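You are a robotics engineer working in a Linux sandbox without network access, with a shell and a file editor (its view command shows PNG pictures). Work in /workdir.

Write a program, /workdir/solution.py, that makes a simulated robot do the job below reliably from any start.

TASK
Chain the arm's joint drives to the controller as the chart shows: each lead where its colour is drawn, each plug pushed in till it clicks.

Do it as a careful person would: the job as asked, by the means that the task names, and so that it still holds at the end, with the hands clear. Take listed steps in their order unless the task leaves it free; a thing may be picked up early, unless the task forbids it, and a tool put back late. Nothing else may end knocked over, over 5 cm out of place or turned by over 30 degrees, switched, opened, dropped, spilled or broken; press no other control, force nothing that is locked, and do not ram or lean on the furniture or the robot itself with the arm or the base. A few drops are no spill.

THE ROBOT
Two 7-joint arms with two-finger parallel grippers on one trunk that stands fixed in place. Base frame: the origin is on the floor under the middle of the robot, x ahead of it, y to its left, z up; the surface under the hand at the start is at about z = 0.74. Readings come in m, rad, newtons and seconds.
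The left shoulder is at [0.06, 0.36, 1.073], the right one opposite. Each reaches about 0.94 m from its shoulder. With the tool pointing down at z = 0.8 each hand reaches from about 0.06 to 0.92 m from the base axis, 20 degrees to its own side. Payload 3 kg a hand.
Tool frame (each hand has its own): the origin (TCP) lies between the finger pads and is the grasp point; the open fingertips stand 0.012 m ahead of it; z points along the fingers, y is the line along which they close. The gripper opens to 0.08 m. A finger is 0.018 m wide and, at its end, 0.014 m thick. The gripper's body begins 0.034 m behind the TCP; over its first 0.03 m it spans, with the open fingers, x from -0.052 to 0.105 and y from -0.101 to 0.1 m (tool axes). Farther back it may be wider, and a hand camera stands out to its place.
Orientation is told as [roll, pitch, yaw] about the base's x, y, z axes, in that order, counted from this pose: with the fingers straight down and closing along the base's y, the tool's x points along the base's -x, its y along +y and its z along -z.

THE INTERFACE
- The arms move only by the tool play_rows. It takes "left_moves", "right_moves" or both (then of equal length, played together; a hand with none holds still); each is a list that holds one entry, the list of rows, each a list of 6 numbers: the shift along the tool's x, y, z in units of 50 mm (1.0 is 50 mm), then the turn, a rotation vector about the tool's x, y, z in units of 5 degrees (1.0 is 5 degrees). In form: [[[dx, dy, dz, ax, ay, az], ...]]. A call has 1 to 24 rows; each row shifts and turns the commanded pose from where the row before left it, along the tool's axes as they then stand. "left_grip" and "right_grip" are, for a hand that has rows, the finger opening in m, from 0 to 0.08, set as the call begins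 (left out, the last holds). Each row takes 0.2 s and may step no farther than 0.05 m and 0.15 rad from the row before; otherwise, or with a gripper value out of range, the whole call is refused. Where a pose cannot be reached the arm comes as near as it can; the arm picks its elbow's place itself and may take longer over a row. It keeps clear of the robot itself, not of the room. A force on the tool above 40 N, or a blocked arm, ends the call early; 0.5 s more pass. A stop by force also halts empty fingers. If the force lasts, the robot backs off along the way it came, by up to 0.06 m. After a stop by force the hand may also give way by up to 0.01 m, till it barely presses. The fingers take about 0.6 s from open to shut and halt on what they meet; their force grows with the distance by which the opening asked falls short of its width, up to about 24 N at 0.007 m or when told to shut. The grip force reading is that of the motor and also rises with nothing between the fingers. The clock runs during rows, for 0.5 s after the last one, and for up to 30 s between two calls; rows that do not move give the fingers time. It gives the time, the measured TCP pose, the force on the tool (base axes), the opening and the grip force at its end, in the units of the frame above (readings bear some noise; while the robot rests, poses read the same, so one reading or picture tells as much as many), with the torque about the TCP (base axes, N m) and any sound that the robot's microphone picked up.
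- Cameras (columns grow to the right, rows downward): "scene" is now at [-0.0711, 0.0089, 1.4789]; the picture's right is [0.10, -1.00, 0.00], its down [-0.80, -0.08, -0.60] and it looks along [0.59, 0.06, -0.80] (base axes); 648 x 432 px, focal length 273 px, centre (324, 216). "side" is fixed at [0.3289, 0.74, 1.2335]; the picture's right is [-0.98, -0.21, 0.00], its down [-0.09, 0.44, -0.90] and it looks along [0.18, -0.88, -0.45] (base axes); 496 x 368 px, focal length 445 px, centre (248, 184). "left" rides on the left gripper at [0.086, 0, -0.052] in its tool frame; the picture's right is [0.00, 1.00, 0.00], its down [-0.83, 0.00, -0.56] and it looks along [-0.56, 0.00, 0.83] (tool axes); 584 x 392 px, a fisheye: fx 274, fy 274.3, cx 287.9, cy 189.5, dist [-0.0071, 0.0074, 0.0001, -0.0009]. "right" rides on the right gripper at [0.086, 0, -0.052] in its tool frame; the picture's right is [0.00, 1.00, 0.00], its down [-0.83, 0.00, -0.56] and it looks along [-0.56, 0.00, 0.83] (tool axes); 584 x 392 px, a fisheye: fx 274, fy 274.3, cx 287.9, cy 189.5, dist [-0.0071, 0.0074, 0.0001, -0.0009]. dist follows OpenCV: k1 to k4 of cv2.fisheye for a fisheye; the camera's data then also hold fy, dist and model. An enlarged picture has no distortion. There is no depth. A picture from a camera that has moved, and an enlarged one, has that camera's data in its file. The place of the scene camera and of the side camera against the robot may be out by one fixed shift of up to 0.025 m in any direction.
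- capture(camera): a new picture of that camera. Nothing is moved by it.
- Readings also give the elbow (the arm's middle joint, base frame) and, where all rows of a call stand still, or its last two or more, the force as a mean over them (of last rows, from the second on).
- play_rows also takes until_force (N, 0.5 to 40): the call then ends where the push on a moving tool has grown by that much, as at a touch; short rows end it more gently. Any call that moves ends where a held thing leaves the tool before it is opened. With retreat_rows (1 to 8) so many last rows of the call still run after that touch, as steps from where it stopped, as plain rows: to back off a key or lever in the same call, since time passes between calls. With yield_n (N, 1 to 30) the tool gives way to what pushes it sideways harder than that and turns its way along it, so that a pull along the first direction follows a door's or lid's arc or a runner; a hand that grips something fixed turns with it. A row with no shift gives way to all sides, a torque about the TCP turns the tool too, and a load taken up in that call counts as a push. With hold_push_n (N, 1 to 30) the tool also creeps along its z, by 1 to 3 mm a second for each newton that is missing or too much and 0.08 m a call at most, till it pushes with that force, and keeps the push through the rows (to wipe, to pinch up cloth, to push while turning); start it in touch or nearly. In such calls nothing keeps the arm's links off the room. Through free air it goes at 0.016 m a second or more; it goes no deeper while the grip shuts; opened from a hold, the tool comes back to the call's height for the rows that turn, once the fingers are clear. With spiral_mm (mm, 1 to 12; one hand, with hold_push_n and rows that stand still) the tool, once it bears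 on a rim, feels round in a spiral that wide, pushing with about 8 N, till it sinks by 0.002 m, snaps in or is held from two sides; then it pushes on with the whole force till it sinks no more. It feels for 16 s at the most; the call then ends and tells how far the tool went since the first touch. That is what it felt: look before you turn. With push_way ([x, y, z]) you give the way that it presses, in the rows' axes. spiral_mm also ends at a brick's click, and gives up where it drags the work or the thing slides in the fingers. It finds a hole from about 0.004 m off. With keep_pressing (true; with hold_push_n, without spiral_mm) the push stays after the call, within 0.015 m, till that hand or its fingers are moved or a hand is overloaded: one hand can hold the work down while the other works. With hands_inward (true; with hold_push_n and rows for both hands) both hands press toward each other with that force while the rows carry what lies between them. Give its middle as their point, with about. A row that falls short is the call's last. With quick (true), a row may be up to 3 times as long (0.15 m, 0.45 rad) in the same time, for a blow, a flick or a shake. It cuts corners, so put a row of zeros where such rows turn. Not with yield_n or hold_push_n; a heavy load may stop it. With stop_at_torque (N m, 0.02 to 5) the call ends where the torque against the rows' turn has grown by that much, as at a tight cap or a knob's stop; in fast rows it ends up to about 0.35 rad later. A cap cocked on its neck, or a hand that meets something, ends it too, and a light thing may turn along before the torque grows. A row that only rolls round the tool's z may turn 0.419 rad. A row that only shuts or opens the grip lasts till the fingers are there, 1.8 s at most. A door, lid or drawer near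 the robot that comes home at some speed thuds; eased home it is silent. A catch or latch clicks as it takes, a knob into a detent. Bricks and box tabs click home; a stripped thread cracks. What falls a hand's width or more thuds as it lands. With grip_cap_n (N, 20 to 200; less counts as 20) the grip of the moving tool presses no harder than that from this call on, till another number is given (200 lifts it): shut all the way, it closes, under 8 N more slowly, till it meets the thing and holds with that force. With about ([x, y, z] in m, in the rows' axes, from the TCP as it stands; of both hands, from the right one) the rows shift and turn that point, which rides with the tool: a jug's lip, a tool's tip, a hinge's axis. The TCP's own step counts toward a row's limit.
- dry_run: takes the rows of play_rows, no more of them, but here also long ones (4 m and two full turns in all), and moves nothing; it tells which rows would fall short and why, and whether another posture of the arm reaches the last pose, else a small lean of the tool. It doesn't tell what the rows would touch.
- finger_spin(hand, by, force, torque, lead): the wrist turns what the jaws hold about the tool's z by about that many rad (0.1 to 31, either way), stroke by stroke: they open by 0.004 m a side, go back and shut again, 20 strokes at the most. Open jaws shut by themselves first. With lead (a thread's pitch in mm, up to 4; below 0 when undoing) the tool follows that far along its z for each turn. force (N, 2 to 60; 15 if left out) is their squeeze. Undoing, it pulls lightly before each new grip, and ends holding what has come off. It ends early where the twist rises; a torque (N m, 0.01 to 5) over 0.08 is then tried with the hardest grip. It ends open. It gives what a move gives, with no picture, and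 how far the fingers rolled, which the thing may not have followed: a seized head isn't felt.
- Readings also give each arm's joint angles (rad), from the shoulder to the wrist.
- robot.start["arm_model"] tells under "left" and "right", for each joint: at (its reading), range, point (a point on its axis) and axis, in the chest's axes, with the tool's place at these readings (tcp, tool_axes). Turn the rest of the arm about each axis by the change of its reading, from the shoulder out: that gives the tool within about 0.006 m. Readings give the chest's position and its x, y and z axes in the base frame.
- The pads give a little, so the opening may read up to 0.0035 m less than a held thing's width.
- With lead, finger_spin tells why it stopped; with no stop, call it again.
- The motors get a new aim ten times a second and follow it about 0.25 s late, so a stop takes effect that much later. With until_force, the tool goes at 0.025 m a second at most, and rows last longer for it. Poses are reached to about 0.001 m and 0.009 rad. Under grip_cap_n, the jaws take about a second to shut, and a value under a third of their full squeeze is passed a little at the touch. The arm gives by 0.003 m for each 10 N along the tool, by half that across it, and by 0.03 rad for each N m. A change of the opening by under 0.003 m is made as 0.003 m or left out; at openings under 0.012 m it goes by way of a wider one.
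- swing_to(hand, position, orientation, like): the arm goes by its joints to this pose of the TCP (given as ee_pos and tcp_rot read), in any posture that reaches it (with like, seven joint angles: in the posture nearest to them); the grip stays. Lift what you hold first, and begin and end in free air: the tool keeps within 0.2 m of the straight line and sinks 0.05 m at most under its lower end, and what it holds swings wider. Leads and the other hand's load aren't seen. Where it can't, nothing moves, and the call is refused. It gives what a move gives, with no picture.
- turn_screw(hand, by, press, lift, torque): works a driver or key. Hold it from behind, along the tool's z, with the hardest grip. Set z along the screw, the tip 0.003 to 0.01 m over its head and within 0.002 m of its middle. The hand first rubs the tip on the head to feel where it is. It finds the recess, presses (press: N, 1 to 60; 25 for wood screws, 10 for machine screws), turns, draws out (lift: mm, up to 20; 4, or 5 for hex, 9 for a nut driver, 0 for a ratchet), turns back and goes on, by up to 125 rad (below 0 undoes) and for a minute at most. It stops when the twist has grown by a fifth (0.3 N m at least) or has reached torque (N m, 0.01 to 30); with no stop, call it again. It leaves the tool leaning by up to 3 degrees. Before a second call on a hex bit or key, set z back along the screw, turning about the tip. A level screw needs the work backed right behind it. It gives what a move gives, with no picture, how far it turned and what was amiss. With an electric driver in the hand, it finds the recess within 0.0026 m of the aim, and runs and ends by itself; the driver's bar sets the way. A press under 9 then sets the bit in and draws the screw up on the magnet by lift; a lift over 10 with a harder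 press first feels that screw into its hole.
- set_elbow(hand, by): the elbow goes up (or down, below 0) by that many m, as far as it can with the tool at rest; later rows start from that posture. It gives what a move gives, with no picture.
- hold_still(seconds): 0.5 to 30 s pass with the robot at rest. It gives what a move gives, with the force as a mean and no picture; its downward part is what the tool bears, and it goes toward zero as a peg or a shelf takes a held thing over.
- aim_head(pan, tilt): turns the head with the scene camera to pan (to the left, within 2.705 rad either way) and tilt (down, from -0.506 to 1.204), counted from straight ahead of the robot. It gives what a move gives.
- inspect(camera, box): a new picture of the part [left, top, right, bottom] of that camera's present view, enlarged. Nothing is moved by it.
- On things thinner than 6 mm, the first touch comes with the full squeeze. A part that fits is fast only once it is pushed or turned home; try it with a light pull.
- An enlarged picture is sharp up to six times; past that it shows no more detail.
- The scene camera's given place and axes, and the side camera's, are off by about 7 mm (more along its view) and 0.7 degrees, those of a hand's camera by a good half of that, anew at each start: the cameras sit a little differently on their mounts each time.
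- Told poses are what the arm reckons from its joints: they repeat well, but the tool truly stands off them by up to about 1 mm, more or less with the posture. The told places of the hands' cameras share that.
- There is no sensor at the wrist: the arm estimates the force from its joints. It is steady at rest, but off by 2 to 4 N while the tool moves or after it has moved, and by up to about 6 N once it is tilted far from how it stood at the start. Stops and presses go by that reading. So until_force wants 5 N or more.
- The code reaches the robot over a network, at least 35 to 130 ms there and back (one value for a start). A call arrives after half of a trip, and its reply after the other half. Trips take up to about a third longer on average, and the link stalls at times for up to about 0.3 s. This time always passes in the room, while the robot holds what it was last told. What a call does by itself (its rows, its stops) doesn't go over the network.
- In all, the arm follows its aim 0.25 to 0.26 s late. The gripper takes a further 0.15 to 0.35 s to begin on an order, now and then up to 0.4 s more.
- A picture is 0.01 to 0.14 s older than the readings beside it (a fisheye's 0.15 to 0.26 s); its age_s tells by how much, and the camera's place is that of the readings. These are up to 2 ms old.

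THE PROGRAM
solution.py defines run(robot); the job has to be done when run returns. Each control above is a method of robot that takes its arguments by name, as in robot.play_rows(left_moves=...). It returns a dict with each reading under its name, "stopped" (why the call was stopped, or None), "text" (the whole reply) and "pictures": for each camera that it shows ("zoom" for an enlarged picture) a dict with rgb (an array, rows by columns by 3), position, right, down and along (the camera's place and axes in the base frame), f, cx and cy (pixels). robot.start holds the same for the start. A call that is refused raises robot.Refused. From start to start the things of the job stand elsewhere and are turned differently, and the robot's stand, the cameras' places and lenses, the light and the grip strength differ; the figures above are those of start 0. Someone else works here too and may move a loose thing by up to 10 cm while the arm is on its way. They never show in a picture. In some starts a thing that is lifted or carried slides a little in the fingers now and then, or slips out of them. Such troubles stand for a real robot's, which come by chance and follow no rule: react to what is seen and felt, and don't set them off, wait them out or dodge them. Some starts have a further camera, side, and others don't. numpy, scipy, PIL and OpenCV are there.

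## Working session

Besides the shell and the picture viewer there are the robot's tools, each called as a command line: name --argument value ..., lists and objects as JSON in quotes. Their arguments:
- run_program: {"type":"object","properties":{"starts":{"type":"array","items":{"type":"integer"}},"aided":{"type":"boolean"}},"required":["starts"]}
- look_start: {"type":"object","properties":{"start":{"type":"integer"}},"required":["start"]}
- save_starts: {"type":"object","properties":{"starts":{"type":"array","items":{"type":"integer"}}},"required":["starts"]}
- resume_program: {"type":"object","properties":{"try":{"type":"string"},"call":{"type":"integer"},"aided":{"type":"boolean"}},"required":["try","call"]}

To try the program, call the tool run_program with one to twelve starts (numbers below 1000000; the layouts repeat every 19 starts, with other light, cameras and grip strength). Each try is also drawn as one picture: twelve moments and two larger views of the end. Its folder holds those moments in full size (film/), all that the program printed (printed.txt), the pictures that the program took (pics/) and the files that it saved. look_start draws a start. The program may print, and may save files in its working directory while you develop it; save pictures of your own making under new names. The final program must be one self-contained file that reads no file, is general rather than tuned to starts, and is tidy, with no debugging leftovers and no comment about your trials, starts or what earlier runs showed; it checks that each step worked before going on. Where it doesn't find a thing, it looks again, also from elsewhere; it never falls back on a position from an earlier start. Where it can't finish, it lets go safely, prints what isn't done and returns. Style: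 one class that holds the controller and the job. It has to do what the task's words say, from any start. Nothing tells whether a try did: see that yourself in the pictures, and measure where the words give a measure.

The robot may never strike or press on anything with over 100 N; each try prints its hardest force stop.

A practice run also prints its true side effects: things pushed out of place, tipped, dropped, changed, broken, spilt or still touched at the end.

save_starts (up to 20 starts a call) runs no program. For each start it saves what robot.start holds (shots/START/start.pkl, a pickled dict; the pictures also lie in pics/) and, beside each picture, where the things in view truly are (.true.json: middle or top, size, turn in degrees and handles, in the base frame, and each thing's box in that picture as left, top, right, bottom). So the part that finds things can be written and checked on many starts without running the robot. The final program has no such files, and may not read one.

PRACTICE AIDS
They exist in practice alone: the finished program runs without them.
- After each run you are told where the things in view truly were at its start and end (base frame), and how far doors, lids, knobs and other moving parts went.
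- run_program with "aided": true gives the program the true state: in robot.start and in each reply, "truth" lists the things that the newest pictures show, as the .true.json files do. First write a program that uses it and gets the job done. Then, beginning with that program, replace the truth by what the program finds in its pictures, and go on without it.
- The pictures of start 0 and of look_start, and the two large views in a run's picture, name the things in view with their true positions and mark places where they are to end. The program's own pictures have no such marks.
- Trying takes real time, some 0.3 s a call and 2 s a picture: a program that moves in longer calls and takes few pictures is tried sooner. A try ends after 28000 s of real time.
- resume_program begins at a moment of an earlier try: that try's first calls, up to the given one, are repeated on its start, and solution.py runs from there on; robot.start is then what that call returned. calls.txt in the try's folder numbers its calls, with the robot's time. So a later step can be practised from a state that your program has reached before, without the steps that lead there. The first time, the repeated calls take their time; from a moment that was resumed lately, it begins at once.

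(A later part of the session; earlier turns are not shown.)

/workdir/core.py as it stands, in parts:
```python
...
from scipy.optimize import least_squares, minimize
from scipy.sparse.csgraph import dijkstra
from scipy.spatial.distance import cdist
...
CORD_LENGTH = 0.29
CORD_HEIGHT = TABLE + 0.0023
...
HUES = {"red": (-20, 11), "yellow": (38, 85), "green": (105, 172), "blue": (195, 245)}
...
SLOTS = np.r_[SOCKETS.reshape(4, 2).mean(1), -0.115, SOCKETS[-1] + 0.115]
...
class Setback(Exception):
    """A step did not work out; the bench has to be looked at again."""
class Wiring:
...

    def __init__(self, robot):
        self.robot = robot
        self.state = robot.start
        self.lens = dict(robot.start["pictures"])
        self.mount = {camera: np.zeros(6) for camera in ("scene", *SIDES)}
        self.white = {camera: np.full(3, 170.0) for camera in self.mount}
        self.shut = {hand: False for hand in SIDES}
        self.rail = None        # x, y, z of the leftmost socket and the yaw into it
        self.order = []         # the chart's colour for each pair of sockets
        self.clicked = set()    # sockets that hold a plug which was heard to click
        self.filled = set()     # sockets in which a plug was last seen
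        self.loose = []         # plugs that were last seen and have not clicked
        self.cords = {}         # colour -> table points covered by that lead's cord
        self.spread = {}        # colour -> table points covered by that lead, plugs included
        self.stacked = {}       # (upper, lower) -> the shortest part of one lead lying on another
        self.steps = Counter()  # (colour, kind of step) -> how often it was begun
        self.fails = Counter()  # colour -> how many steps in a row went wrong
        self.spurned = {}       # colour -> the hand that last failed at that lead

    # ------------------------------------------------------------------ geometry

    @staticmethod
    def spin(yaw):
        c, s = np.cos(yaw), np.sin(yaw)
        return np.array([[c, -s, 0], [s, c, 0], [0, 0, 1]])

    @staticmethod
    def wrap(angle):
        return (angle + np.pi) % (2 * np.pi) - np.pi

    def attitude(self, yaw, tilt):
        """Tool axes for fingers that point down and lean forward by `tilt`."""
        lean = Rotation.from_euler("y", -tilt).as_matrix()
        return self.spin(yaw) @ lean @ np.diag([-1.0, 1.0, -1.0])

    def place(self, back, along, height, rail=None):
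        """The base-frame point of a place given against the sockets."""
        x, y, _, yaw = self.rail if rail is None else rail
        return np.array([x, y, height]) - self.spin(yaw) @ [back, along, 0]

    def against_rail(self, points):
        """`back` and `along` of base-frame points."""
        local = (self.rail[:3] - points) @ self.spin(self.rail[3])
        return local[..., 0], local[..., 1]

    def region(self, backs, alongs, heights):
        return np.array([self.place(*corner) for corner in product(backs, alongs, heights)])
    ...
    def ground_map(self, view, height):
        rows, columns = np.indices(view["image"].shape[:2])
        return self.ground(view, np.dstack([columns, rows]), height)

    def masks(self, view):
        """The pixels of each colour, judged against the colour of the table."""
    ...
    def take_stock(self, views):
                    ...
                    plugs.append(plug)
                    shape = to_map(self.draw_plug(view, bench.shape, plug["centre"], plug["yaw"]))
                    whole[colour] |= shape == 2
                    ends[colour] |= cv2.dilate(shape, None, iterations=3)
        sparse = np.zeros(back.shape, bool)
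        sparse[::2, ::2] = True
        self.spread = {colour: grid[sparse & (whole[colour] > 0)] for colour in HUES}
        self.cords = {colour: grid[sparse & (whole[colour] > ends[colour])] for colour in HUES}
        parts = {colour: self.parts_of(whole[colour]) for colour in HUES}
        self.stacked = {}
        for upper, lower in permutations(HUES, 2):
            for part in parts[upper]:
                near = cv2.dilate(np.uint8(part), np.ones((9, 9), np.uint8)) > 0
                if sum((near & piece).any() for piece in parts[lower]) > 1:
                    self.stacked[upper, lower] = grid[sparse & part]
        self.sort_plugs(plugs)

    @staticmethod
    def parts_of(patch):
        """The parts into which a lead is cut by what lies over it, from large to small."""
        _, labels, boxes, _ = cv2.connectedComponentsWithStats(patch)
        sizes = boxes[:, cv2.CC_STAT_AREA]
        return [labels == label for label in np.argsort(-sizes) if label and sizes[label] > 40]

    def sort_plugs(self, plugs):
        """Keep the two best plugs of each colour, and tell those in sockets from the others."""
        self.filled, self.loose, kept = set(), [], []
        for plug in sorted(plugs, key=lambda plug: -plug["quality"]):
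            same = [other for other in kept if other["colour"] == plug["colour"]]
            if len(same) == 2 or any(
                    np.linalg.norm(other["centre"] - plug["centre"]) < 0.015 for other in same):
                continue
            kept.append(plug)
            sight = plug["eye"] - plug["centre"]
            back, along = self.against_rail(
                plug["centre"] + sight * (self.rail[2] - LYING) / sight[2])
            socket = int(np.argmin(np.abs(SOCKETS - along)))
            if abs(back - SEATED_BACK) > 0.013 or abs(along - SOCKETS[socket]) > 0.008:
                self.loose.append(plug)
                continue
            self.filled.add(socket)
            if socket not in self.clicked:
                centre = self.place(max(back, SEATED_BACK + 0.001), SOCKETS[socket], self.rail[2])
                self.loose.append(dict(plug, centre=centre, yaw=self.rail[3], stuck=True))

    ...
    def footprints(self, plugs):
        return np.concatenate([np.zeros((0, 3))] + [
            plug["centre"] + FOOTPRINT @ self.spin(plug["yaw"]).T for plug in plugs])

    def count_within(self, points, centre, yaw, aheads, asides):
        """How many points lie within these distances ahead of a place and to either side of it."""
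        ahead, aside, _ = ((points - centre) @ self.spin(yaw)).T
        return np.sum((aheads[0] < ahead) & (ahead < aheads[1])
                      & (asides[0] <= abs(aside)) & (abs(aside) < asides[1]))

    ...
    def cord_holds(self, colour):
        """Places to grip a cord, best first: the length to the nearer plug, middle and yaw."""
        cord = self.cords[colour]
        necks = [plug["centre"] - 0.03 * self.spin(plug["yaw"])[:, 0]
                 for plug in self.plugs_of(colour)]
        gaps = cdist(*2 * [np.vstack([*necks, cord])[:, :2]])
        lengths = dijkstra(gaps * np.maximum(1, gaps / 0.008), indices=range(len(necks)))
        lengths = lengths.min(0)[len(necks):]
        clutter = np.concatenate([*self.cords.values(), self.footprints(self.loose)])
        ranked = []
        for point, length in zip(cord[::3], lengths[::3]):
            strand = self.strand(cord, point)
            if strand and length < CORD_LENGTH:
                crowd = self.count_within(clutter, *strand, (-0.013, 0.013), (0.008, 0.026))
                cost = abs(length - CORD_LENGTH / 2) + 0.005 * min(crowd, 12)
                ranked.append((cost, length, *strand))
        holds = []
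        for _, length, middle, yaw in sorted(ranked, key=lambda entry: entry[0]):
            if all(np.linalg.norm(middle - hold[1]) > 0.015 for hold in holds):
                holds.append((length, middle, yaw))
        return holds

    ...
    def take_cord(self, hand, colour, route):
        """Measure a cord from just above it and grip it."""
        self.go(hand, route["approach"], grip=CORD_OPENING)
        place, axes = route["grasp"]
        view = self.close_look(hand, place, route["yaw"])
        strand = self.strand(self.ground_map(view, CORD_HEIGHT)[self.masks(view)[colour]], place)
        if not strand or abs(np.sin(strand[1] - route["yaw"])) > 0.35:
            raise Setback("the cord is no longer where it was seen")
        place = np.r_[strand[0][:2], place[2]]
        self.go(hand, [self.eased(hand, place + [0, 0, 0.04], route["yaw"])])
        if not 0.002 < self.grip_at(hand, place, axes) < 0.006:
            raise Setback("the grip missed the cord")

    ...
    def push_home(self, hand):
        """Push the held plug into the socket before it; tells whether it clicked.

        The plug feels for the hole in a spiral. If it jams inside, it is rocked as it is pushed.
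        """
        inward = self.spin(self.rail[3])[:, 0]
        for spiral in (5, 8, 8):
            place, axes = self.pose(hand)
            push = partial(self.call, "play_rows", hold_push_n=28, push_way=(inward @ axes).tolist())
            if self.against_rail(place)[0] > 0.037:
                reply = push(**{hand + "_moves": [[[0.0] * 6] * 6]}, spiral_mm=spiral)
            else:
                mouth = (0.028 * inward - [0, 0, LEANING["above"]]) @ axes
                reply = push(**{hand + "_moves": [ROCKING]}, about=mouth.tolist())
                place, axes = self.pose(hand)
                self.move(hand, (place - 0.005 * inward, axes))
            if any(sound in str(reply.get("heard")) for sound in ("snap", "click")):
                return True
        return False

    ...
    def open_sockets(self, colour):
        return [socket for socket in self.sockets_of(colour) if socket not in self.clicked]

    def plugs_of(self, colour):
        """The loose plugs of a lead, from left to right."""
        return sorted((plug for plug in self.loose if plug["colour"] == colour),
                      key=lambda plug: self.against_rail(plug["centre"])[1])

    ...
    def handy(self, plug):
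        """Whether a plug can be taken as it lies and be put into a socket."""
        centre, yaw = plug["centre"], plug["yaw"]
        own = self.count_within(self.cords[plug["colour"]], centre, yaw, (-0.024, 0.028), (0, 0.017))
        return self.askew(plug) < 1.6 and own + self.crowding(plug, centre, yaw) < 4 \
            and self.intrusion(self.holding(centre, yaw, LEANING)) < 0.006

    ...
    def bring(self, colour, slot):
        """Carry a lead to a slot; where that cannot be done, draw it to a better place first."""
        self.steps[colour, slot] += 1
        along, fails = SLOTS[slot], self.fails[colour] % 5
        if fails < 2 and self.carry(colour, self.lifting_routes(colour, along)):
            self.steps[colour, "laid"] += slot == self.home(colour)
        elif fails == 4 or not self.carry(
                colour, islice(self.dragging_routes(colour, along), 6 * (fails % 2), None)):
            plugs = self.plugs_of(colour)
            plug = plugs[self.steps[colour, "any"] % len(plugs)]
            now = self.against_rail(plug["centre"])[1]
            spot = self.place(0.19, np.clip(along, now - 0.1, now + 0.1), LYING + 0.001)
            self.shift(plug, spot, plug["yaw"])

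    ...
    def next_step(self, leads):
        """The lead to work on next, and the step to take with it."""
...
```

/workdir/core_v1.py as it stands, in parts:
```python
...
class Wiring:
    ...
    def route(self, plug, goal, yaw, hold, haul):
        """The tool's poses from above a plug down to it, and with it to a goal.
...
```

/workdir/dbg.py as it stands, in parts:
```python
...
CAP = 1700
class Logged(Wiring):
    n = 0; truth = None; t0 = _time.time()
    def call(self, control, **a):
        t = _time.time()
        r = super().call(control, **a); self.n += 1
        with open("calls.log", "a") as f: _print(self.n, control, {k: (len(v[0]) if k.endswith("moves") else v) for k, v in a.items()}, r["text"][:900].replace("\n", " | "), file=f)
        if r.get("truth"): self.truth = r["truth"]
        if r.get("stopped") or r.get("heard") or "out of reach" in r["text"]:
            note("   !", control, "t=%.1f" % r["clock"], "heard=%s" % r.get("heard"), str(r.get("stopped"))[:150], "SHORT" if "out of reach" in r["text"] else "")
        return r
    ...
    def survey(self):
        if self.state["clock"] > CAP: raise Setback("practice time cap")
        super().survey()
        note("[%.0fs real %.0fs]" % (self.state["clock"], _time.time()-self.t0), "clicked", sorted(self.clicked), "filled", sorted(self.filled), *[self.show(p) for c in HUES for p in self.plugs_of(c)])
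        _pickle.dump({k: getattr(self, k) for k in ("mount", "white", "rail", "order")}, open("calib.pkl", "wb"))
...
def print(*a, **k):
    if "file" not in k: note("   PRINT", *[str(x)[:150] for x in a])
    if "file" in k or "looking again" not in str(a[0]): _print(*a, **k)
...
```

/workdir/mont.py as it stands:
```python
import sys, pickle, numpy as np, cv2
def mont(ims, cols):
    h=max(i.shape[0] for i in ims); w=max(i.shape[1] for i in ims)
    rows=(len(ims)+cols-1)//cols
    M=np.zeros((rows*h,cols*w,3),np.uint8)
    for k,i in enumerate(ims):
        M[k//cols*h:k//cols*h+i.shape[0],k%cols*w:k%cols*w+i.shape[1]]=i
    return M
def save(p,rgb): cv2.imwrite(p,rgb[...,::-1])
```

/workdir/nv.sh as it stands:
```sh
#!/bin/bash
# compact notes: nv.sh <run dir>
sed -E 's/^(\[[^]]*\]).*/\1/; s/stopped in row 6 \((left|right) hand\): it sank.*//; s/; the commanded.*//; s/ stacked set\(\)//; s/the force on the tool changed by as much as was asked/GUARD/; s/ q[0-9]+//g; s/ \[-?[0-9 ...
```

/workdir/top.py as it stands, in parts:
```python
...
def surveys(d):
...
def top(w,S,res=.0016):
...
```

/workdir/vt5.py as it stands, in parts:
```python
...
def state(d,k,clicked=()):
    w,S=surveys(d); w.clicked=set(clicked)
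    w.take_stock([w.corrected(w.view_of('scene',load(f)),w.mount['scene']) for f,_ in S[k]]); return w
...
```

View /workdir/view/m1.png

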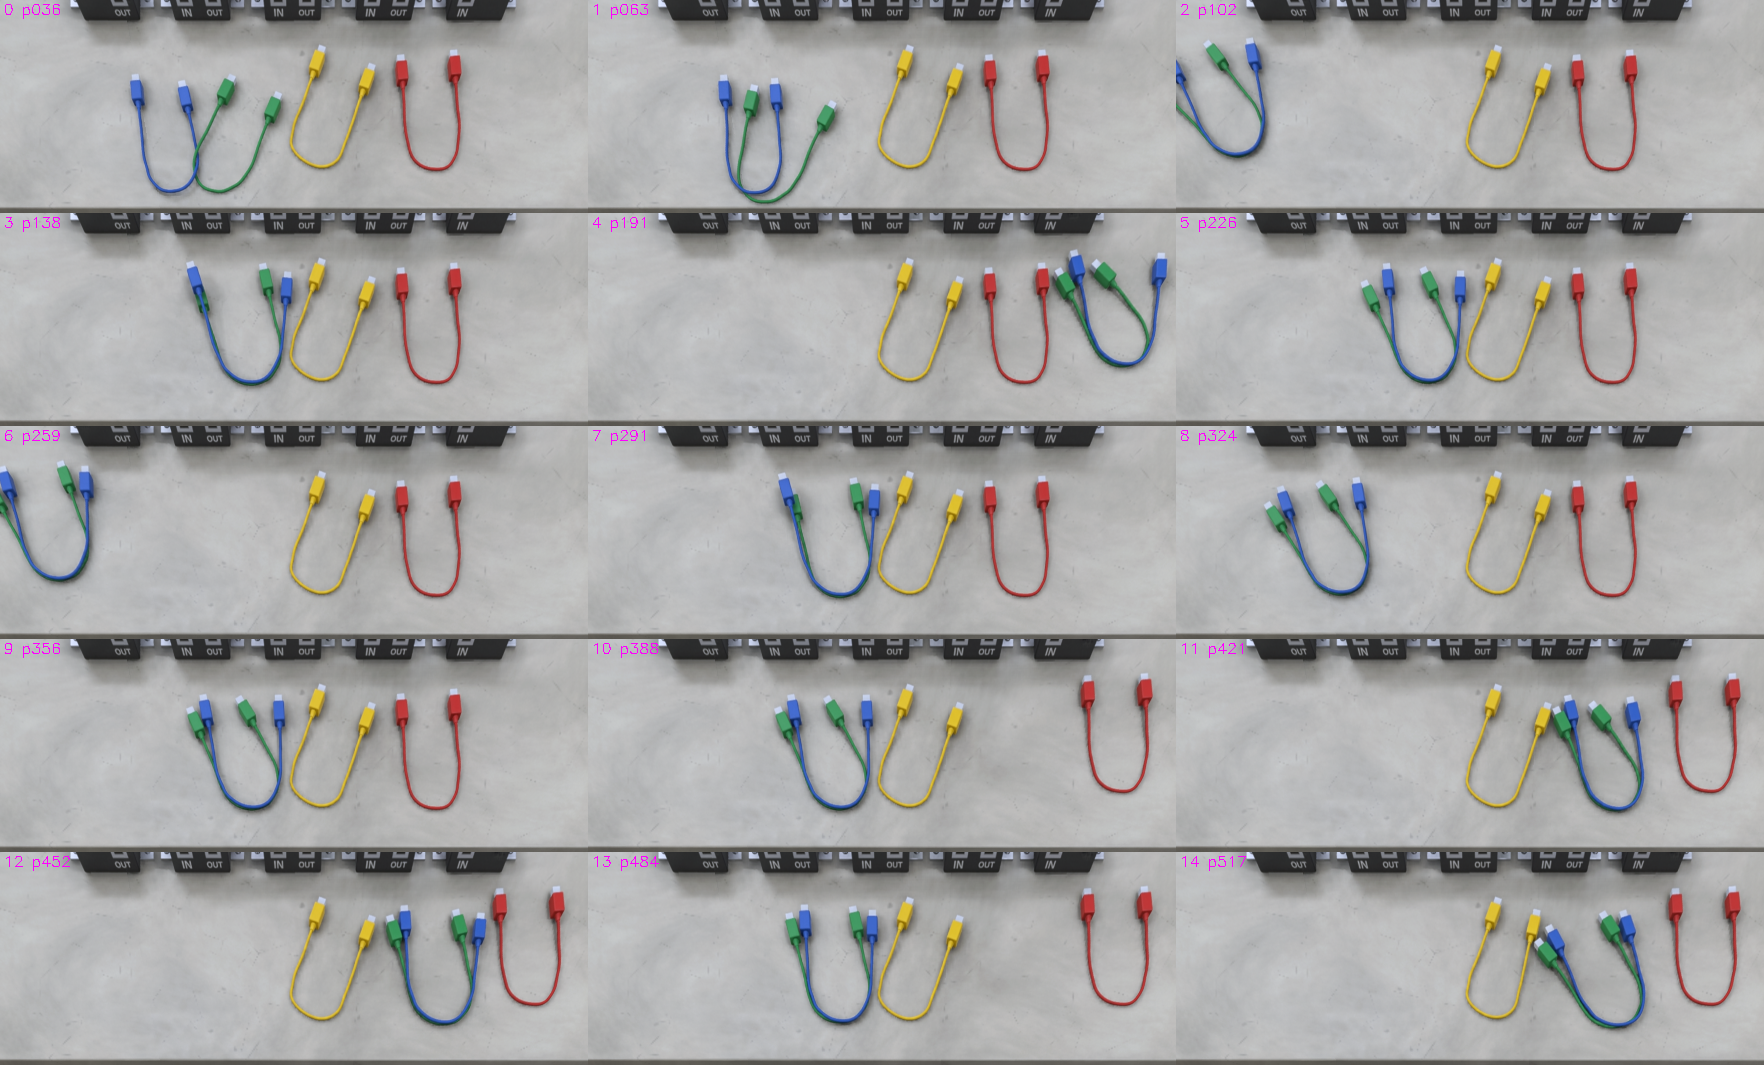

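```bash
cd /workdir && cat > patch3.py <<'EOF'
s=open('core.py').read()
def rep(a,b):
    global s
    assert s.count(a)==1,(s.count(a),a)
    s=s.replace(a,b)
rep('''        parts = {colour: self.parts_of(whole[colour]) for colour in HUES}
        self.stacked = {}
        for upper, lower in permutations(HUES, 2):
            for part in parts[upper]:
                near = cv2.dilate(np.uint8(part), np.ones((9, 9), np.uint8)) > 0
                if sum((near & piece).any() for piece in parts[lower]) > 1:
                    self.stacked[upper, lower] = grid[sparse & part]
        self.sort_plugs(plugs)
''','''        parts = {colour: self.parts_of(whole[colour]) for colour in HUES}
        self.stacked = {}
        for upper, lower in permutations(HUES, 2):
            for part in parts[upper]:
                near = cv2.dilate(np.uint8(part), np.ones((9, 9), np.uint8)) > 0
                touches = [grid[near & piece] for piece in parts[lower] if (near & piece).any()]
                if len(touches) > 1:
                    self.stacked[upper, lower] = grid[sparse & part]
                    hidden = self.bridges(grid[sparse & part], touches)
                    self.cords[lower] = np.vstack([self.cords[lower], hidden])
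        self.sort_plugs(plugs)
''')
rep('''    def sort_plugs(self, plugs):
''','''    @staticmethod
    def way_lengths(points, sources):
        """How far it is from the nearest source to each point of a lead, along that lead."""
        gaps = cdist(*2 * [np.vstack([*sources, points])[:, :2]])
        return dijkstra(gaps * np.maximum(1, gaps / 0.008), indices=range(len(sources)),
                        min_only=True)[len(sources):]

    def bridges(self, points, touches):
        """The points of an upper lead under which a lower one runs on from piece to piece."""
        lengths = [self.way_lengths(points, touch[::8]) for touch in touches]
        covering = np.zeros(len(points), bool)
        for own in lengths:
            detours = min((own + other for other in lengths if other is not own), key=np.min)
            covering |= detours < detours.min() + 0.004
        return points[covering]

    def sort_plugs(self, plugs):
''')
rep('''        gaps = cdist(*2 * [np.vstack([*necks, cord])[:, :2]])
        lengths = dijkstra(gaps * np.maximum(1, gaps / 0.008), indices=range(len(necks)))
        lengths = lengths.min(0)[len(necks):]
        clutter = np.concatenate([*self.cords.values(), self.footprints(self.loose)])
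        ranked = []
        for point, length in zip(cord[::3], lengths[::3]):
            strand = self.strand(cord, point)
            if strand and length < CORD_LENGTH:
''','''        lengths = self.way_lengths(cord, necks)
        foreign = np.concatenate([self.cords[other] for other in HUES if other != colour])
        clutter = np.concatenate([cord, foreign, self.footprints(self.loose)])
        ranked = []
        for point, length in zip(cord[::3], lengths[::3]):
            strand = self.strand(cord, point)
            if strand and length < CORD_LENGTH \\
                    and self.count_within(foreign, *strand, (-0.014, 0.014), (0, 0.014)) < 4:
''')
rep('''        strand = self.strand(self.ground_map(view, CORD_HEIGHT)[self.masks(view)[colour]], place)
        if not strand or abs(np.sin(strand[1] - route["yaw"])) > 0.35:
            raise Setback("the cord is no longer where it was seen")
''','''        points, masks = self.ground_map(view, CORD_HEIGHT), self.masks(view)
        strand = self.strand(points[masks[colour]], place)
        if not strand or abs(np.sin(strand[1] - route["yaw"])) > 0.35:
            raise Setback("the cord is no longer where it was seen")
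        between = {name: self.count_within(points[masks[name]], *strand, (-0.01, 0.01), (0, 0.01))
                   for name in HUES}
        if sum(between.values()) > 1.15 * between[colour]:
            raise Setback("another lead would be gripped along with it")
''')
rep('''        """Carry a lead to a slot; where that cannot be done, draw it to a better place first."""
        self.steps[colour, slot] += 1
        along, fails = SLOTS[slot], self.fails[colour] % 5
''','''        """Carry a lead to a slot; where that cannot be done, draw it to a better place first.

        A lead that is still tangled after it was carried counts as a failure.
        """
        tangled = any(colour in pair for pair in self.stacked)
        along, fails = SLOTS[slot], (self.fails[colour] + tangled * self.steps[colour, "tangled"]) % 5
        self.steps[colour, "tangled"] += tangled
        self.steps[colour, slot] += 1
''')
rep('''            push = partial(self.call, "play_rows", hold_push_n=28, push_way=(inward @ axes).tolist())
''','''            push = partial(self.call, "play_rows", hold_push_n=28,
                           push_way=(inward @ axes).tolist())
''')
rep('''        centre, yaw = plug["centre"], plug["yaw"]
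        own = self.count_within(self.cords[plug["colour"]], centre, yaw, (-0.024, 0.028), (0, 0.017))
''','''        centre, yaw, cord = plug["centre"], plug["yaw"], self.cords[plug["colour"]]
        own = self.count_within(cord, centre, yaw, (-0.024, 0.028), (0, 0.017))
''')
rep('''        along, fails = SLOTS[slot], (self.fails[colour] + tangled * self.steps[colour, "tangled"]) % 5
''','''        along = SLOTS[slot]
        fails = (self.fails[colour] + tangled * self.steps[colour, "tangled"]) % 5
''')
open('core.py','w').write(s)
EOF
python patch3.py && python -c "import core" && awk 'length>100' core.py; cat vt5.py; cat exp_rock.py | head -30
```

```text
# offline: next step chosen for saved surveys
from top import *
import time
def state(d,k,clicked=()):
    w,S=surveys(d); w.clicked=set(clicked)
    w.take_stock([w.corrected(w.view_of('scene',load(f)),w.mount['scene']) for f,_ in S[k]]); return w
if __name__=='__main__':
  for d,k,c in [('019_start18',0,()),('019_start18',2,()),('019_start18',10,(0,1,6,7)),('019_start18',12,(0,1,3,6,7)),('019_start18',30,(0,1,3,6,7)),('019_start15',11,(1,2,3,4,5))]+[(f'019_start{s}',0,()) for s in (1,3,7,8,10,12,13,14,15,16)]:
    t=time.time(); w=state('runs/'+d,k,c); L=[c for c in w.order if w.open_sockets(c) and w.plugs_of(c)]
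    c,st=w.next_step(L)
    print(d,k,len(w.loose),{a[0]+b[0]:len(v) for (a,b),v in w.stacked.items()},c,st.func.__name__,st.args[-1],[int(w.handy(p)) for c in L for p in w.plugs_of(c)],'%.1f'%(time.time()-t),end=' ')
    if st.func.__name__=='unhook':
        w.shift=lambda p,s,y: print(np.round(w.against_rail(p['centre']),3),np.round(w.against_rail(s),3),end=''); st()
    for c in L:
        if len(w.open_sockets(c))==2:
            a=[r for r in w.lifting_routes(c,SLOTS[w.home(c)]) if not w.intrusion(r['grasp'])]; b=[r for r in w.dragging_routes(c,SLOTS[w.home(c)]) if not w.intrusion(r['grasp'])]
            print(c[0],len(a),len(b),end=' ')
    print()
  w=Wiring(types.SimpleNamespace(start={'pictures':{}})); w.rail=np.array([.7405,.229,.774,.012]); d='runs/019_start6/pics/'
  for cam,ns,wh in (('left',(17,21,24),200),('right',(35,39,42),195)):
    w.white[cam]=np.full(3,wh*1.)
    for n in ns: print(cam,[int(k[1]) for k in w.sockets_in(w.view_of(cam,load(d+'%03d_zoom.json'%n)))],end=' ')


def run(robot):
    from numpy import array
    w = Wiring(robot)
    w.__dict__.update({'mount': {'scene': array([-0.00321, -0.00622,  0.01071,  0.00509,  0.0028 ,  0.00187]), 'left': array([ 0.00374, -0.00276, -0.00139,  0.     ,  0.     ,  0.00232]), 'right': array([ 0.00178, -0.00179, -0.00073,  0.     ,  0.     ,  0.00633])}, 'white': {'scene': array([217.15474, 205.6911 , 181.22452]), 'left': array([173.91498, 164.89787, 148.31796]), 'right': array([171.38586, 165.89371, 148.62296])}, 'rail': array([ 6.61929766e-01,  2.38483805e-01,  7.74398058e-01, -1.05187244e-04]), 'order': ['yellow', 'blue', 'red', 'green']})
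    w.lens.update({c: robot.capture(camera=c)["pictures"][c] for c in ("scene", "left", "right")})
    w.call("hold_still", seconds=0.5)
    w.clicked = {0, 1, 2, 3, 4}
    hand, socket, yaw = "right", 5, w.rail[3]
    def say(tag):
        p = w.pose(hand)[0]; b, a = w.against_rail(p)
        tr = [q for q in w.call("capture", camera="scene").get("truth", []) if q["name"] == "network plug"]
        q = min(tr, key=lambda q: np.linalg.norm(q["centre"] - p)) if tr else {}
        print(tag, "back %.1f along %+.1f z %+.1f" % (b*1e3, 1e3*(a-SOCKETS[socket]), 1e3*(p[2]-w.rail[2])), "t=%.0f" % w.state["clock"], q.get("centre"), q.get("tilt"), q.get("yaw"))
    for error in (5, -5, 9, -9, 0):
        w.survey()
        plug = w.plugs_of("red")[0]
        outside, before = (w.place(SEATED_BACK + gap, SOCKETS[socket], w.rail[2]) for gap in (0.065, 0.017))
        wrong = dict(LEANING, tilt=np.radians(26 + error), above=0.0096)
        hold = w.take_plug(hand, plug, w.plug_route(plug, before, yaw, wrong))
        hold["tilt"] = LEANING["tilt"]
        hold["above"] -= 0.03 * np.radians(error) * SIGN
        path = w.plug_route(plug, before, yaw, hold)["carry"]
        w.go(hand, path[:-1], guard=10); w.move(hand, path[-1], guard=8)
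        inward = lambda: (w.spin(yaw)[:, 0] @ w.pose(hand)[1])
        r = w.call("play_rows", right_moves=[[[0.0]*6]*6], hold_push_n=28, spiral_mm=5, push_way=inward().tolist())
        say("error %d spiral heard=%s %s" % (error, r.get("heard"), r.get("the right tool went since the first touch")))
        if not r.get("heard"):
            rows = [[0.0]*6]*5 + [[0, 0, 0, 0, s * 0.3, 0] for s in (1, 1, 1, 1, -1, -1, -1, -1, -1, -1, -1, -1, 1, 1, 1, 1)] + [[0.0]*6]*2
```

```bash
cd /workdir && cat > vt6.py <<'EOF'
from vt5 import *
I=[]
COL={'red':(255,0,0),'green':(0,200,0),'blue':(0,0,255),'yellow':(220,200,0)}
cases=[('021_start18',k) for k in (0,1,2,3,5,11,12,14)]+[('021_start37',1),('019_start1',0),('019_start10',0),('019_start8',0),('019_start12',0),('019_start13',0),('019_start15',0)]
for d,k in cases:
    t=time.time(); w=state('runs/'+d,k); dt=time.time()-t
    w2,S=surveys('runs/'+d); res=.0016; im=top(w,S[k],res)//2+127
    def px(p):
        b,a=w.against_rail(p); return np.stack([(a+.2)/res,(b+.03)/res],-1).round().astype(int)
    out=[]
    for i,c in enumerate(('blue','red','yellow','green')):
        for x,y in px(w.cords[c]):
            if 0<=y<im.shape[0] and 0<=x<im.shape[1]: im[y,x]=COL[c]
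    for c in HUES:
        if not w.plugs_of(c): continue
        H=w.cord_holds(c); out.append('%s:%s'%(c[0],[int(h[0]*1e3) for h in H[:3]]))
        for h in H[:1]: cv2.circle(im,tuple(map(int,px(h[1]))),6,COL[c],1)
    L=[c for c in w.order if w.open_sockets(c) and w.plugs_of(c)]; c,st=w.next_step(L)
    print(d,k,len(w.loose),[a[0]+b[0] for a,b in w.stacked],*out,c,st.func.__name__,st.args[-1],'%.1f'%dt); I.append(im)
save('view/m1.png',mont(I,3))
EOF
python vt6.py
```

```text
021_start18 0 8 ['gb', 'bg'] r:[143, 130, 127] y:[143, 129, 127] g:[142, 126, 107] b:[141, 126, 124] green unhook blue 1.0
021_start18 1 8 ['bg'] r:[144, 130, 128] y:[143, 127, 124] g:[82, 133, 64] b:[92, 77, 121] blue bring 4 0.9
021_start18 2 8 ['bg'] r:[143, 131, 127] y:[144, 129, 127] g:[20, 48] b:[10, 3, 23] blue bring 1 0.7
021_start18 3 7 ['bg'] r:[144, 130, 128] y:[143, 127, 126] g:[3] b:[118, 101] blue bring 4 0.7
021_start18 5 8 ['bg'] r:[143, 131, 127] y:[142, 129, 123] g:[5, 32] b:[5, 11] blue bring 4 0.7
021_start18 11 8 ['bg'] r:[144, 128, 128] y:[143, 128, 126] g:[19, 45] b:[24] blue bring 1 0.7
021_start18 12 8 ['bg'] r:[144, 128, 128] y:[142, 129, 123] g:[6] b:[] blue bring 1 0.8
021_start18 14 8 ['bg'] r:[143, 130, 127] y:[144, 129, 129] g:[] b:[] blue bring 1 0.9
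021_start37 1 8 ['bg'] r:[144, 129, 128] y:[143, 127, 125] g:[87, 133, 69] b:[91, 75, 125] blue bring 4 1.2
019_start1 0 8 ['bg'] r:[144, 129, 127] y:[143, 129, 127] g:[127, 112, 106] b:[143, 131, 125] blue bring 4 0.8
019_start10 0 8 ['bg'] r:[144, 131, 125] y:[141, 129, 126] g:[133, 116, 100] b:[145, 131, 128] blue bring 4 0.8
019_start8 0 8 ['ry', 'bg'] r:[113, 111, 93] y:[86, 142, 103] g:[143, 129, 112] b:[144, 129, 128] blue bring 5 0.9
019_start12 0 8 ['bg'] r:[143, 130, 125] y:[143, 129, 126] g:[139, 125, 109] b:[142, 129, 127] blue bring 4 0.8
019_start13 0 8 ['yg'] r:[144, 130, 128] y:[134, 118, 103] g:[126, 110, 50] b:[144, 131, 127] blue bring 4 0.9
019_start15 0 8 ['bg'] r:[144, 127, 126] y:[143, 129, 127] g:[139, 124, 108] b:[143, 129, 126] blue bring 4 0.9
```

View /workdir/view/m1.png

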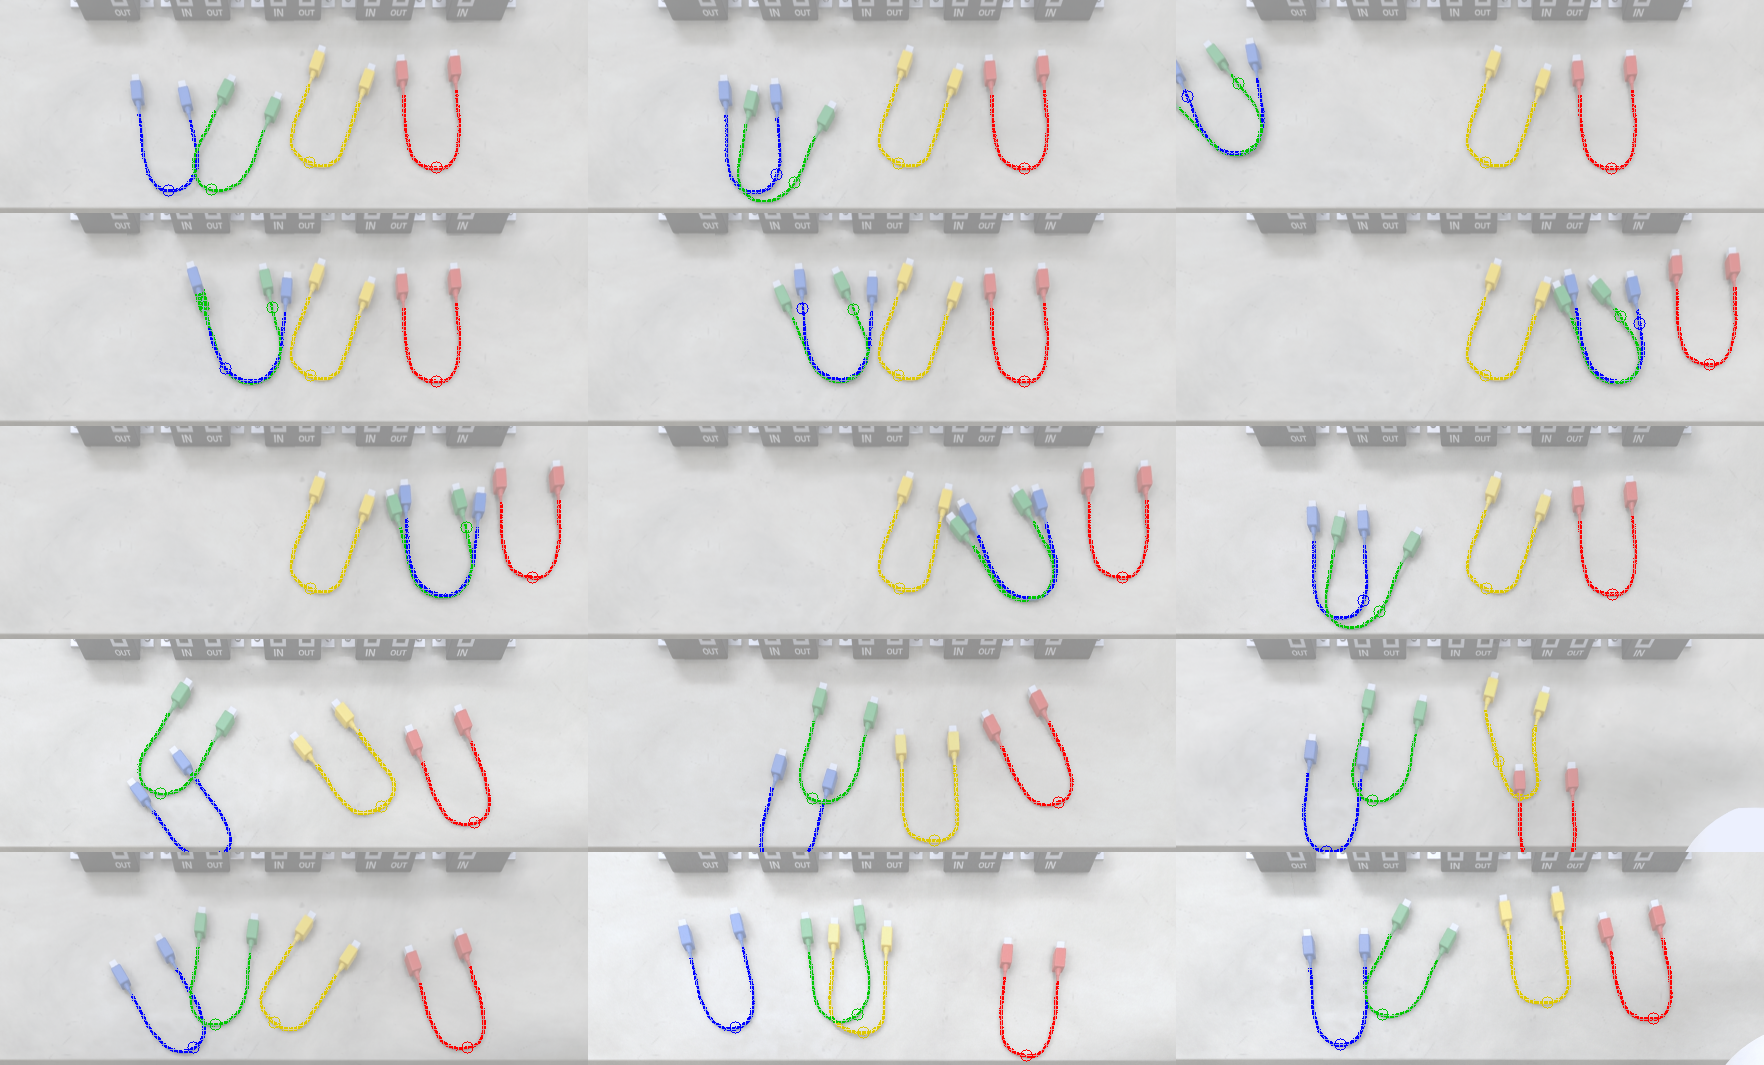

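```bash
cd /workdir && cat > patch4.py <<'EOF'
s=open('core.py').read()
def rep(a,b):
    global s
    assert s.count(a)==1,(s.count(a),a)
    s=s.replace(a,b)
rep('''        lengths = [self.way_lengths(points, touch[::8]) for touch in touches]
        covering = np.zeros(len(points), bool)
        for own in lengths:
            detours = min((own + other for other in lengths if other is not own), key=np.min)
            covering |= detours < detours.min() + 0.004
        return points[covering]
''','''        lengths = np.array([self.way_lengths(points, touch[::8]) for touch in touches])
        detours = lengths[:, None] + lengths
        links = detours[minimum_spanning_tree(detours.min(2) + 0.001).nonzero()]
        return points[(links < links.min(1, keepdims=True) + 0.004).any(0)]
''')
rep("import dijkstra","import dijkstra, minimum_spanning_tree")
open('core.py','w').write(s)
s=open('dbg.py').read()
rep('''    def call(self, control, **a):
''','''    def __init__(self, robot):
        if len(robot.start.get("pictures") or {}) < 3:
            robot.start["pictures"] = {c: robot.capture(camera=c)["pictures"][c] for c in ("scene", "left", "right")}
            robot.start.update({k: v for k, v in robot.hold_still(seconds=0.5).items() if k != "pictures"})
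        super().__init__(robot); self.c0 = robot.start["clock"]
    def call(self, control, **a):
''')
rep('''self.state["clock"] > CAP''','''self.state["clock"] - self.c0 > CAP''')
open('dbg.py','w').write(s)
EOF
python patch4.py && python vt6.py | head -8; grep -n "inspect" runs/021_start18/calls.txt | grep scene | awk '{print $1,$2,$3,$4}' | head -40 | tr '\n' ';'; head -3 runs/021_start18/calls.txt
```

```text
021_start18 0 8 ['gb', 'bg'] r:[143, 130, 127] y:[143, 129, 127] g:[142, 126, 107] b:[141, 126, 124] green unhook blue 1.4
021_start18 1 8 ['bg'] r:[144, 130, 128] y:[143, 127, 124] g:[82, 133, 64] b:[92, 77, 121] blue bring 4 0.8
021_start18 2 8 ['bg'] r:[143, 131, 127] y:[144, 129, 127] g:[20, 48] b:[10, 3, 23] blue bring 1 0.8
021_start18 3 7 ['bg'] r:[144, 130, 128] y:[143, 127, 126] g:[3] b:[] blue bring 4 1.1
021_start18 5 8 ['bg'] r:[143, 131, 127] y:[142, 129, 123] g:[5, 32] b:[5, 11] blue bring 4 1.2
021_start18 11 8 ['bg'] r:[144, 128, 128] y:[143, 128, 126] g:[19, 45] b:[24] blue bring 1 1.5
021_start18 12 8 ['bg'] r:[144, 128, 128] y:[142, 129, 123] g:[6] b:[] blue bring 1 1.0
021_start18 14 8 ['bg'] r:[143, 130, 127] y:[144, 129, 129] g:[] b:[] blue bring 1 0.8
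1 3.5 s play_rows
2 6.7 s play_rows
3 7.5 s swing_to
```

```bash
cd /workdir && cat core.py dbg.py > solution.py; awk '$4=="inspect"{c++; if(c==3)printf "%s(%ss) ",$1,$2; next}{c=0}' runs/021_start18/calls.txt
```

```text
9(9.9s) 31(41.1s) 54(72.8s) 84(131.8s) 114(189.6s) 160(278.1s) 191(343.5s) 221(403.8s) 251(463.7s) 281(521.6s) 311(580.9s) 342(638.9s) 373(698.2s) 402(756.4s) 433(817.7s) 464(881.3s) 495(947.9s) 541(1034.9s) 572(1100.6s) 603(1162.6s) 634(1227.6s) 647(1244.8s) 680(1307.9s) 711(1373.2s) 744(1434.8s) 775(1500.4s) 808(1563.0s) 838(1623.1s) 860(1658.1s) 882(1691.1s) 
```

resume_program --try "021_start18" --call 54 --aided true

```text
start 18: the program ran to its end; ended at 746 s after 399 calls; force stops 0; side effects: none; picture: runs/022_start18/film.png
truly, at the start (base frame, m): network lead middle [0.531, -0.025, 0.743]; network plug middle [0.636, -0.018, 0.747], turned -110.0 degrees; network plug middle [0.607, -0.097, 0.747], turned -110.0 degrees; network lead middle [0.489, 0.218, 0.745]; network plug middle [0.589, 0.267, 0.747], turned -85.0 degrees; network plug middle [0.579, 0.191, 0.748], turned -77.0 degrees; network lead middle [0.528, -0.204, 0.743]; network plug middle [0.62, -0.153, 0.747], turned -85.0 degrees; network plug middle [0.628, -0.237, 0.747], turned -85.0 degrees; network lead middle [0.488, 0.128, 0.745]; network plug middle [0.59, 0.126, 0.748], turned -115.0 degrees; network plug middle [0.562, 0.052, 0.747], turned -113.0 degrees
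truly, at the end (base frame, m): network lead middle [0.601, 0.238, 0.76]; network plug middle [0.696, 0.288, 0.774], turned -90.0 degrees; network plug middle [0.696, 0.187, 0.774], turned -90.0 degrees; network lead middle [0.601, 0.092, 0.76]; network plug middle [0.696, 0.143, 0.774], turned -90.0 degrees; network plug middle [0.696, 0.042, 0.774], turned -90.0 degrees; network lead middle [0.602, -0.052, 0.76]; network plug middle [0.696, -0.002, 0.774], turned -90.0 degrees; network plug middle [0.696, -0.103, 0.774], turned -90.0 degrees; network lead middle [0.602, -0.196, 0.76]; network plug middle [0.696, -0.146, 0.774], turned -91.0 degrees; network plug middle [0.696, -0.248, 0.774], turned -90.0 degrees
All leads are plugged in.
```

resume_program --try "021_start18" --call 114 --aided true

```text
start 18: the program ran to its end; ended at 1074 s after 522 calls; force stops 0; side effects: none; picture: runs/023_start18/film.png
truly, at the start (base frame, m): network lead middle [0.531, -0.025, 0.743]; network plug middle [0.636, -0.018, 0.747], turned -110.0 degrees; network plug middle [0.607, -0.097, 0.747], turned -110.0 degrees; network lead middle [0.489, 0.218, 0.745]; network plug middle [0.589, 0.267, 0.747], turned -85.0 degrees; network plug middle [0.579, 0.191, 0.748], turned -77.0 degrees; network lead middle [0.528, -0.204, 0.743]; network plug middle [0.62, -0.153, 0.747], turned -85.0 degrees; network plug middle [0.628, -0.237, 0.747], turned -85.0 degrees; network lead middle [0.488, 0.128, 0.745]; network plug middle [0.59, 0.126, 0.748], turned -115.0 degrees; network plug middle [0.562, 0.052, 0.747], turned -113.0 degrees
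truly, at the end (base frame, m): network lead middle [0.601, 0.237, 0.76]; network plug middle [0.696, 0.288, 0.774], turned -90.0 degrees; network plug middle [0.696, 0.187, 0.774], turned -90.0 degrees; network lead middle [0.602, 0.091, 0.76]; network plug middle [0.696, 0.143, 0.774], turned -90.0 degrees; network plug middle [0.696, 0.042, 0.774], turned -90.0 degrees; network lead middle [0.601, -0.051, 0.76]; network plug middle [0.696, -0.001, 0.774], turned -91.0 degrees; network plug middle [0.696, -0.102, 0.774], turned -91.0 degrees; network lead middle [0.602, -0.197, 0.76]; network plug middle [0.696, -0.146, 0.774], turned -90.0 degrees; network plug middle [0.696, -0.248, 0.774], turned -90.0 degrees
All leads are plugged in.
```

```bash
cd /workdir; cp core.py core_v5.py; ./nv.sh runs/022_start18 260 | grep -v SEAT; echo ======; ./nv.sh runs/023_start18 300 | sed -E 's/\| take.*push/push/'; python top.py runs/023_start18 ":12" 3
```

```text
calib left [ 1.4 -2. | -1.9 | 0. | 0. | -1.7] [196.31207 187.82217 170.37622]calib right [ 5.5 -2.6 | 3.4 | 0. | 0. | -0.9] [170.10854 159.12106 136.4592 ]fit_rail [2, 1, 0, 5, 6, 7] [-2.4 -0.3 -2.5 | 0.2 -2.2 -0.1 | 1.4 | 0.8 | 4.3 -2. | 2.6 | 0.3]rail [712. 
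[107s r 109s] BRING blue to -115 ['bg'] | cord left [248. 101.] b217 moved 1.2 hang 0.231
[169s r 212s] BRING green to 195 | cord left [290. | 75.] b237 moved 1.9 w 0.0029
[227s r 308s] BRING yellow to 50 | cord left [230. 295.] b236 moved 1.2
[287s r 401s] BRING red to 340 | cord right [238. 500.] b237 moved 2.0
[424s r 555s] BRING green to 485 | cord right [235. 201.] b237 moved 2.9
[557s r 679s] BRING blue to 195 | cord left [ 224. -163.] b235 moved 1.5
[746s r 883s] | PRINT All leads are plugged in.

======
calib left [ 1.3 -1.9 -1.8 | 0. | 0. | -1.8] [186.73334 178.76428 161.67783]calib right [ 5.5 -2.5 | 3.5 | 0. | 0. | -0.2] [184.26877 172.46313 147.87463]fit_rail [0, 1, 2, 7, 5, 6] [-2.3 -0.1 -2.2 | 0.1 -2. | -0.1 | 2.3 -0.1 | 1.7 | 0.1 | 2.1 | 0.1]rail [712.6 287.6 774.3 | -2.1] scene [-1. | 0.2 |
[252s r 230s] BRING blue to -115 ['bg'] | no route | no route SHIFT B(94,258 y-4 e3,-0,-0) | to [190. 158.] | ! | stopped in row 4: GUARD | miss left [0.615 0.03 | 0.758] err [ 0.5 -0.4 | 9.5] {'guard': 8, 'step': 0.002} [0.689, 0.763, -0.157, 1.794, 0.182, 0.599, 0.349] | take left B(96,257 y-4) w 
[297s r 269s] BRING blue to 651 ['bg'] | no route SHIFT B(89,115 y17 e7,-1,-1) | to [190. 215.] | take right B(85,114 y18 e12,-1,0) w 0.017 z 0.7577 j6 1.0
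[337s r 317s] BRING blue to -115 ['bg'] | cord right [295. 305.] b200 moved 2.5 DRAG z0.7533
[369s r 358s] BRING blue to 651 ['bg'] | cord right [159. 240.] b200 moved 0.8 DRAG z0.7533
[400s r 397s] BRING red to 651 ['by', 'bg'] | cord right [238. 498.] b211 moved 1.8
[462s r 482s] BRING blue to 485 ['by', 'bg'] SHIFT B(85,284 y32 e3,-2,1 t85 h19) | to [190. 385.] | ! | stopped in row 3: GUARD | miss right [0.624 0.003 0.758] err [0.5 0.7 9.8] {'guard': 8, 'step': 0.002} [0.431, 0.82, 0.154, 1.679, -0.194, 0.658, 0.14] | take right B(87,285 y31 e-0,-1,1 t85 h19) 
[482s r 498s] BRING blue to -115 ['by', 'bg'] | cord left [210. 340.] b217 moved 1.1 hang 0.214
[546s r 585s] BRING green to 485 | cord right [209. 177.] b236 moved 3.0
[614s r 666s] SEAT G(88,430 y5) in 6 push True back 29.9 along -1.0 z +10.1 [0.0076, -0.0001, 0.0006] w 0.016
[647s r 702s] SEAT G(78,550 y-26) in 7 push True back 27.6 along -0.3 z +9.2
[680s r 733s] BRING blue to 195 | cord left [ 215. -148.] b235 moved 3.0
[742s r 826s] SEAT B(82,236 y5) in 3 push True back 27.3 along -0.9 z +9.6
[777s r 865s] SEAT B(75,124 y27) in 2 push True back 28.8 along -0.9 z +9.6
[810s r 905s] BRING yellow to 50 | cord left [236. 319.] b237 moved 0.6
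[870s r 995s] SEAT Y(89,89 y5) in 1 push True back 29.1 along -0.8 z +8.8
[903s r 1034s] SEAT Y(70,-7 y24) in 0 push True back 30.5 along -0.6 z +8.9
[936s r 1070s] BRING red to 340 | cord right [212. 651.] b236 moved 0.8
[1002s r 1163s] SEAT R(84,286 y3) in 4 push True back 28.9 along -1.2 z +9.8 [0.0088, 0.0005, 0.0008] w 0.016
[1039s r 1201s] SEAT R(64,393 y-21) in 5 push True back 28.0 along -1.0 z +8.6
[1073s r 1239s] | PRINT All leads are plugged in.

20 12
```

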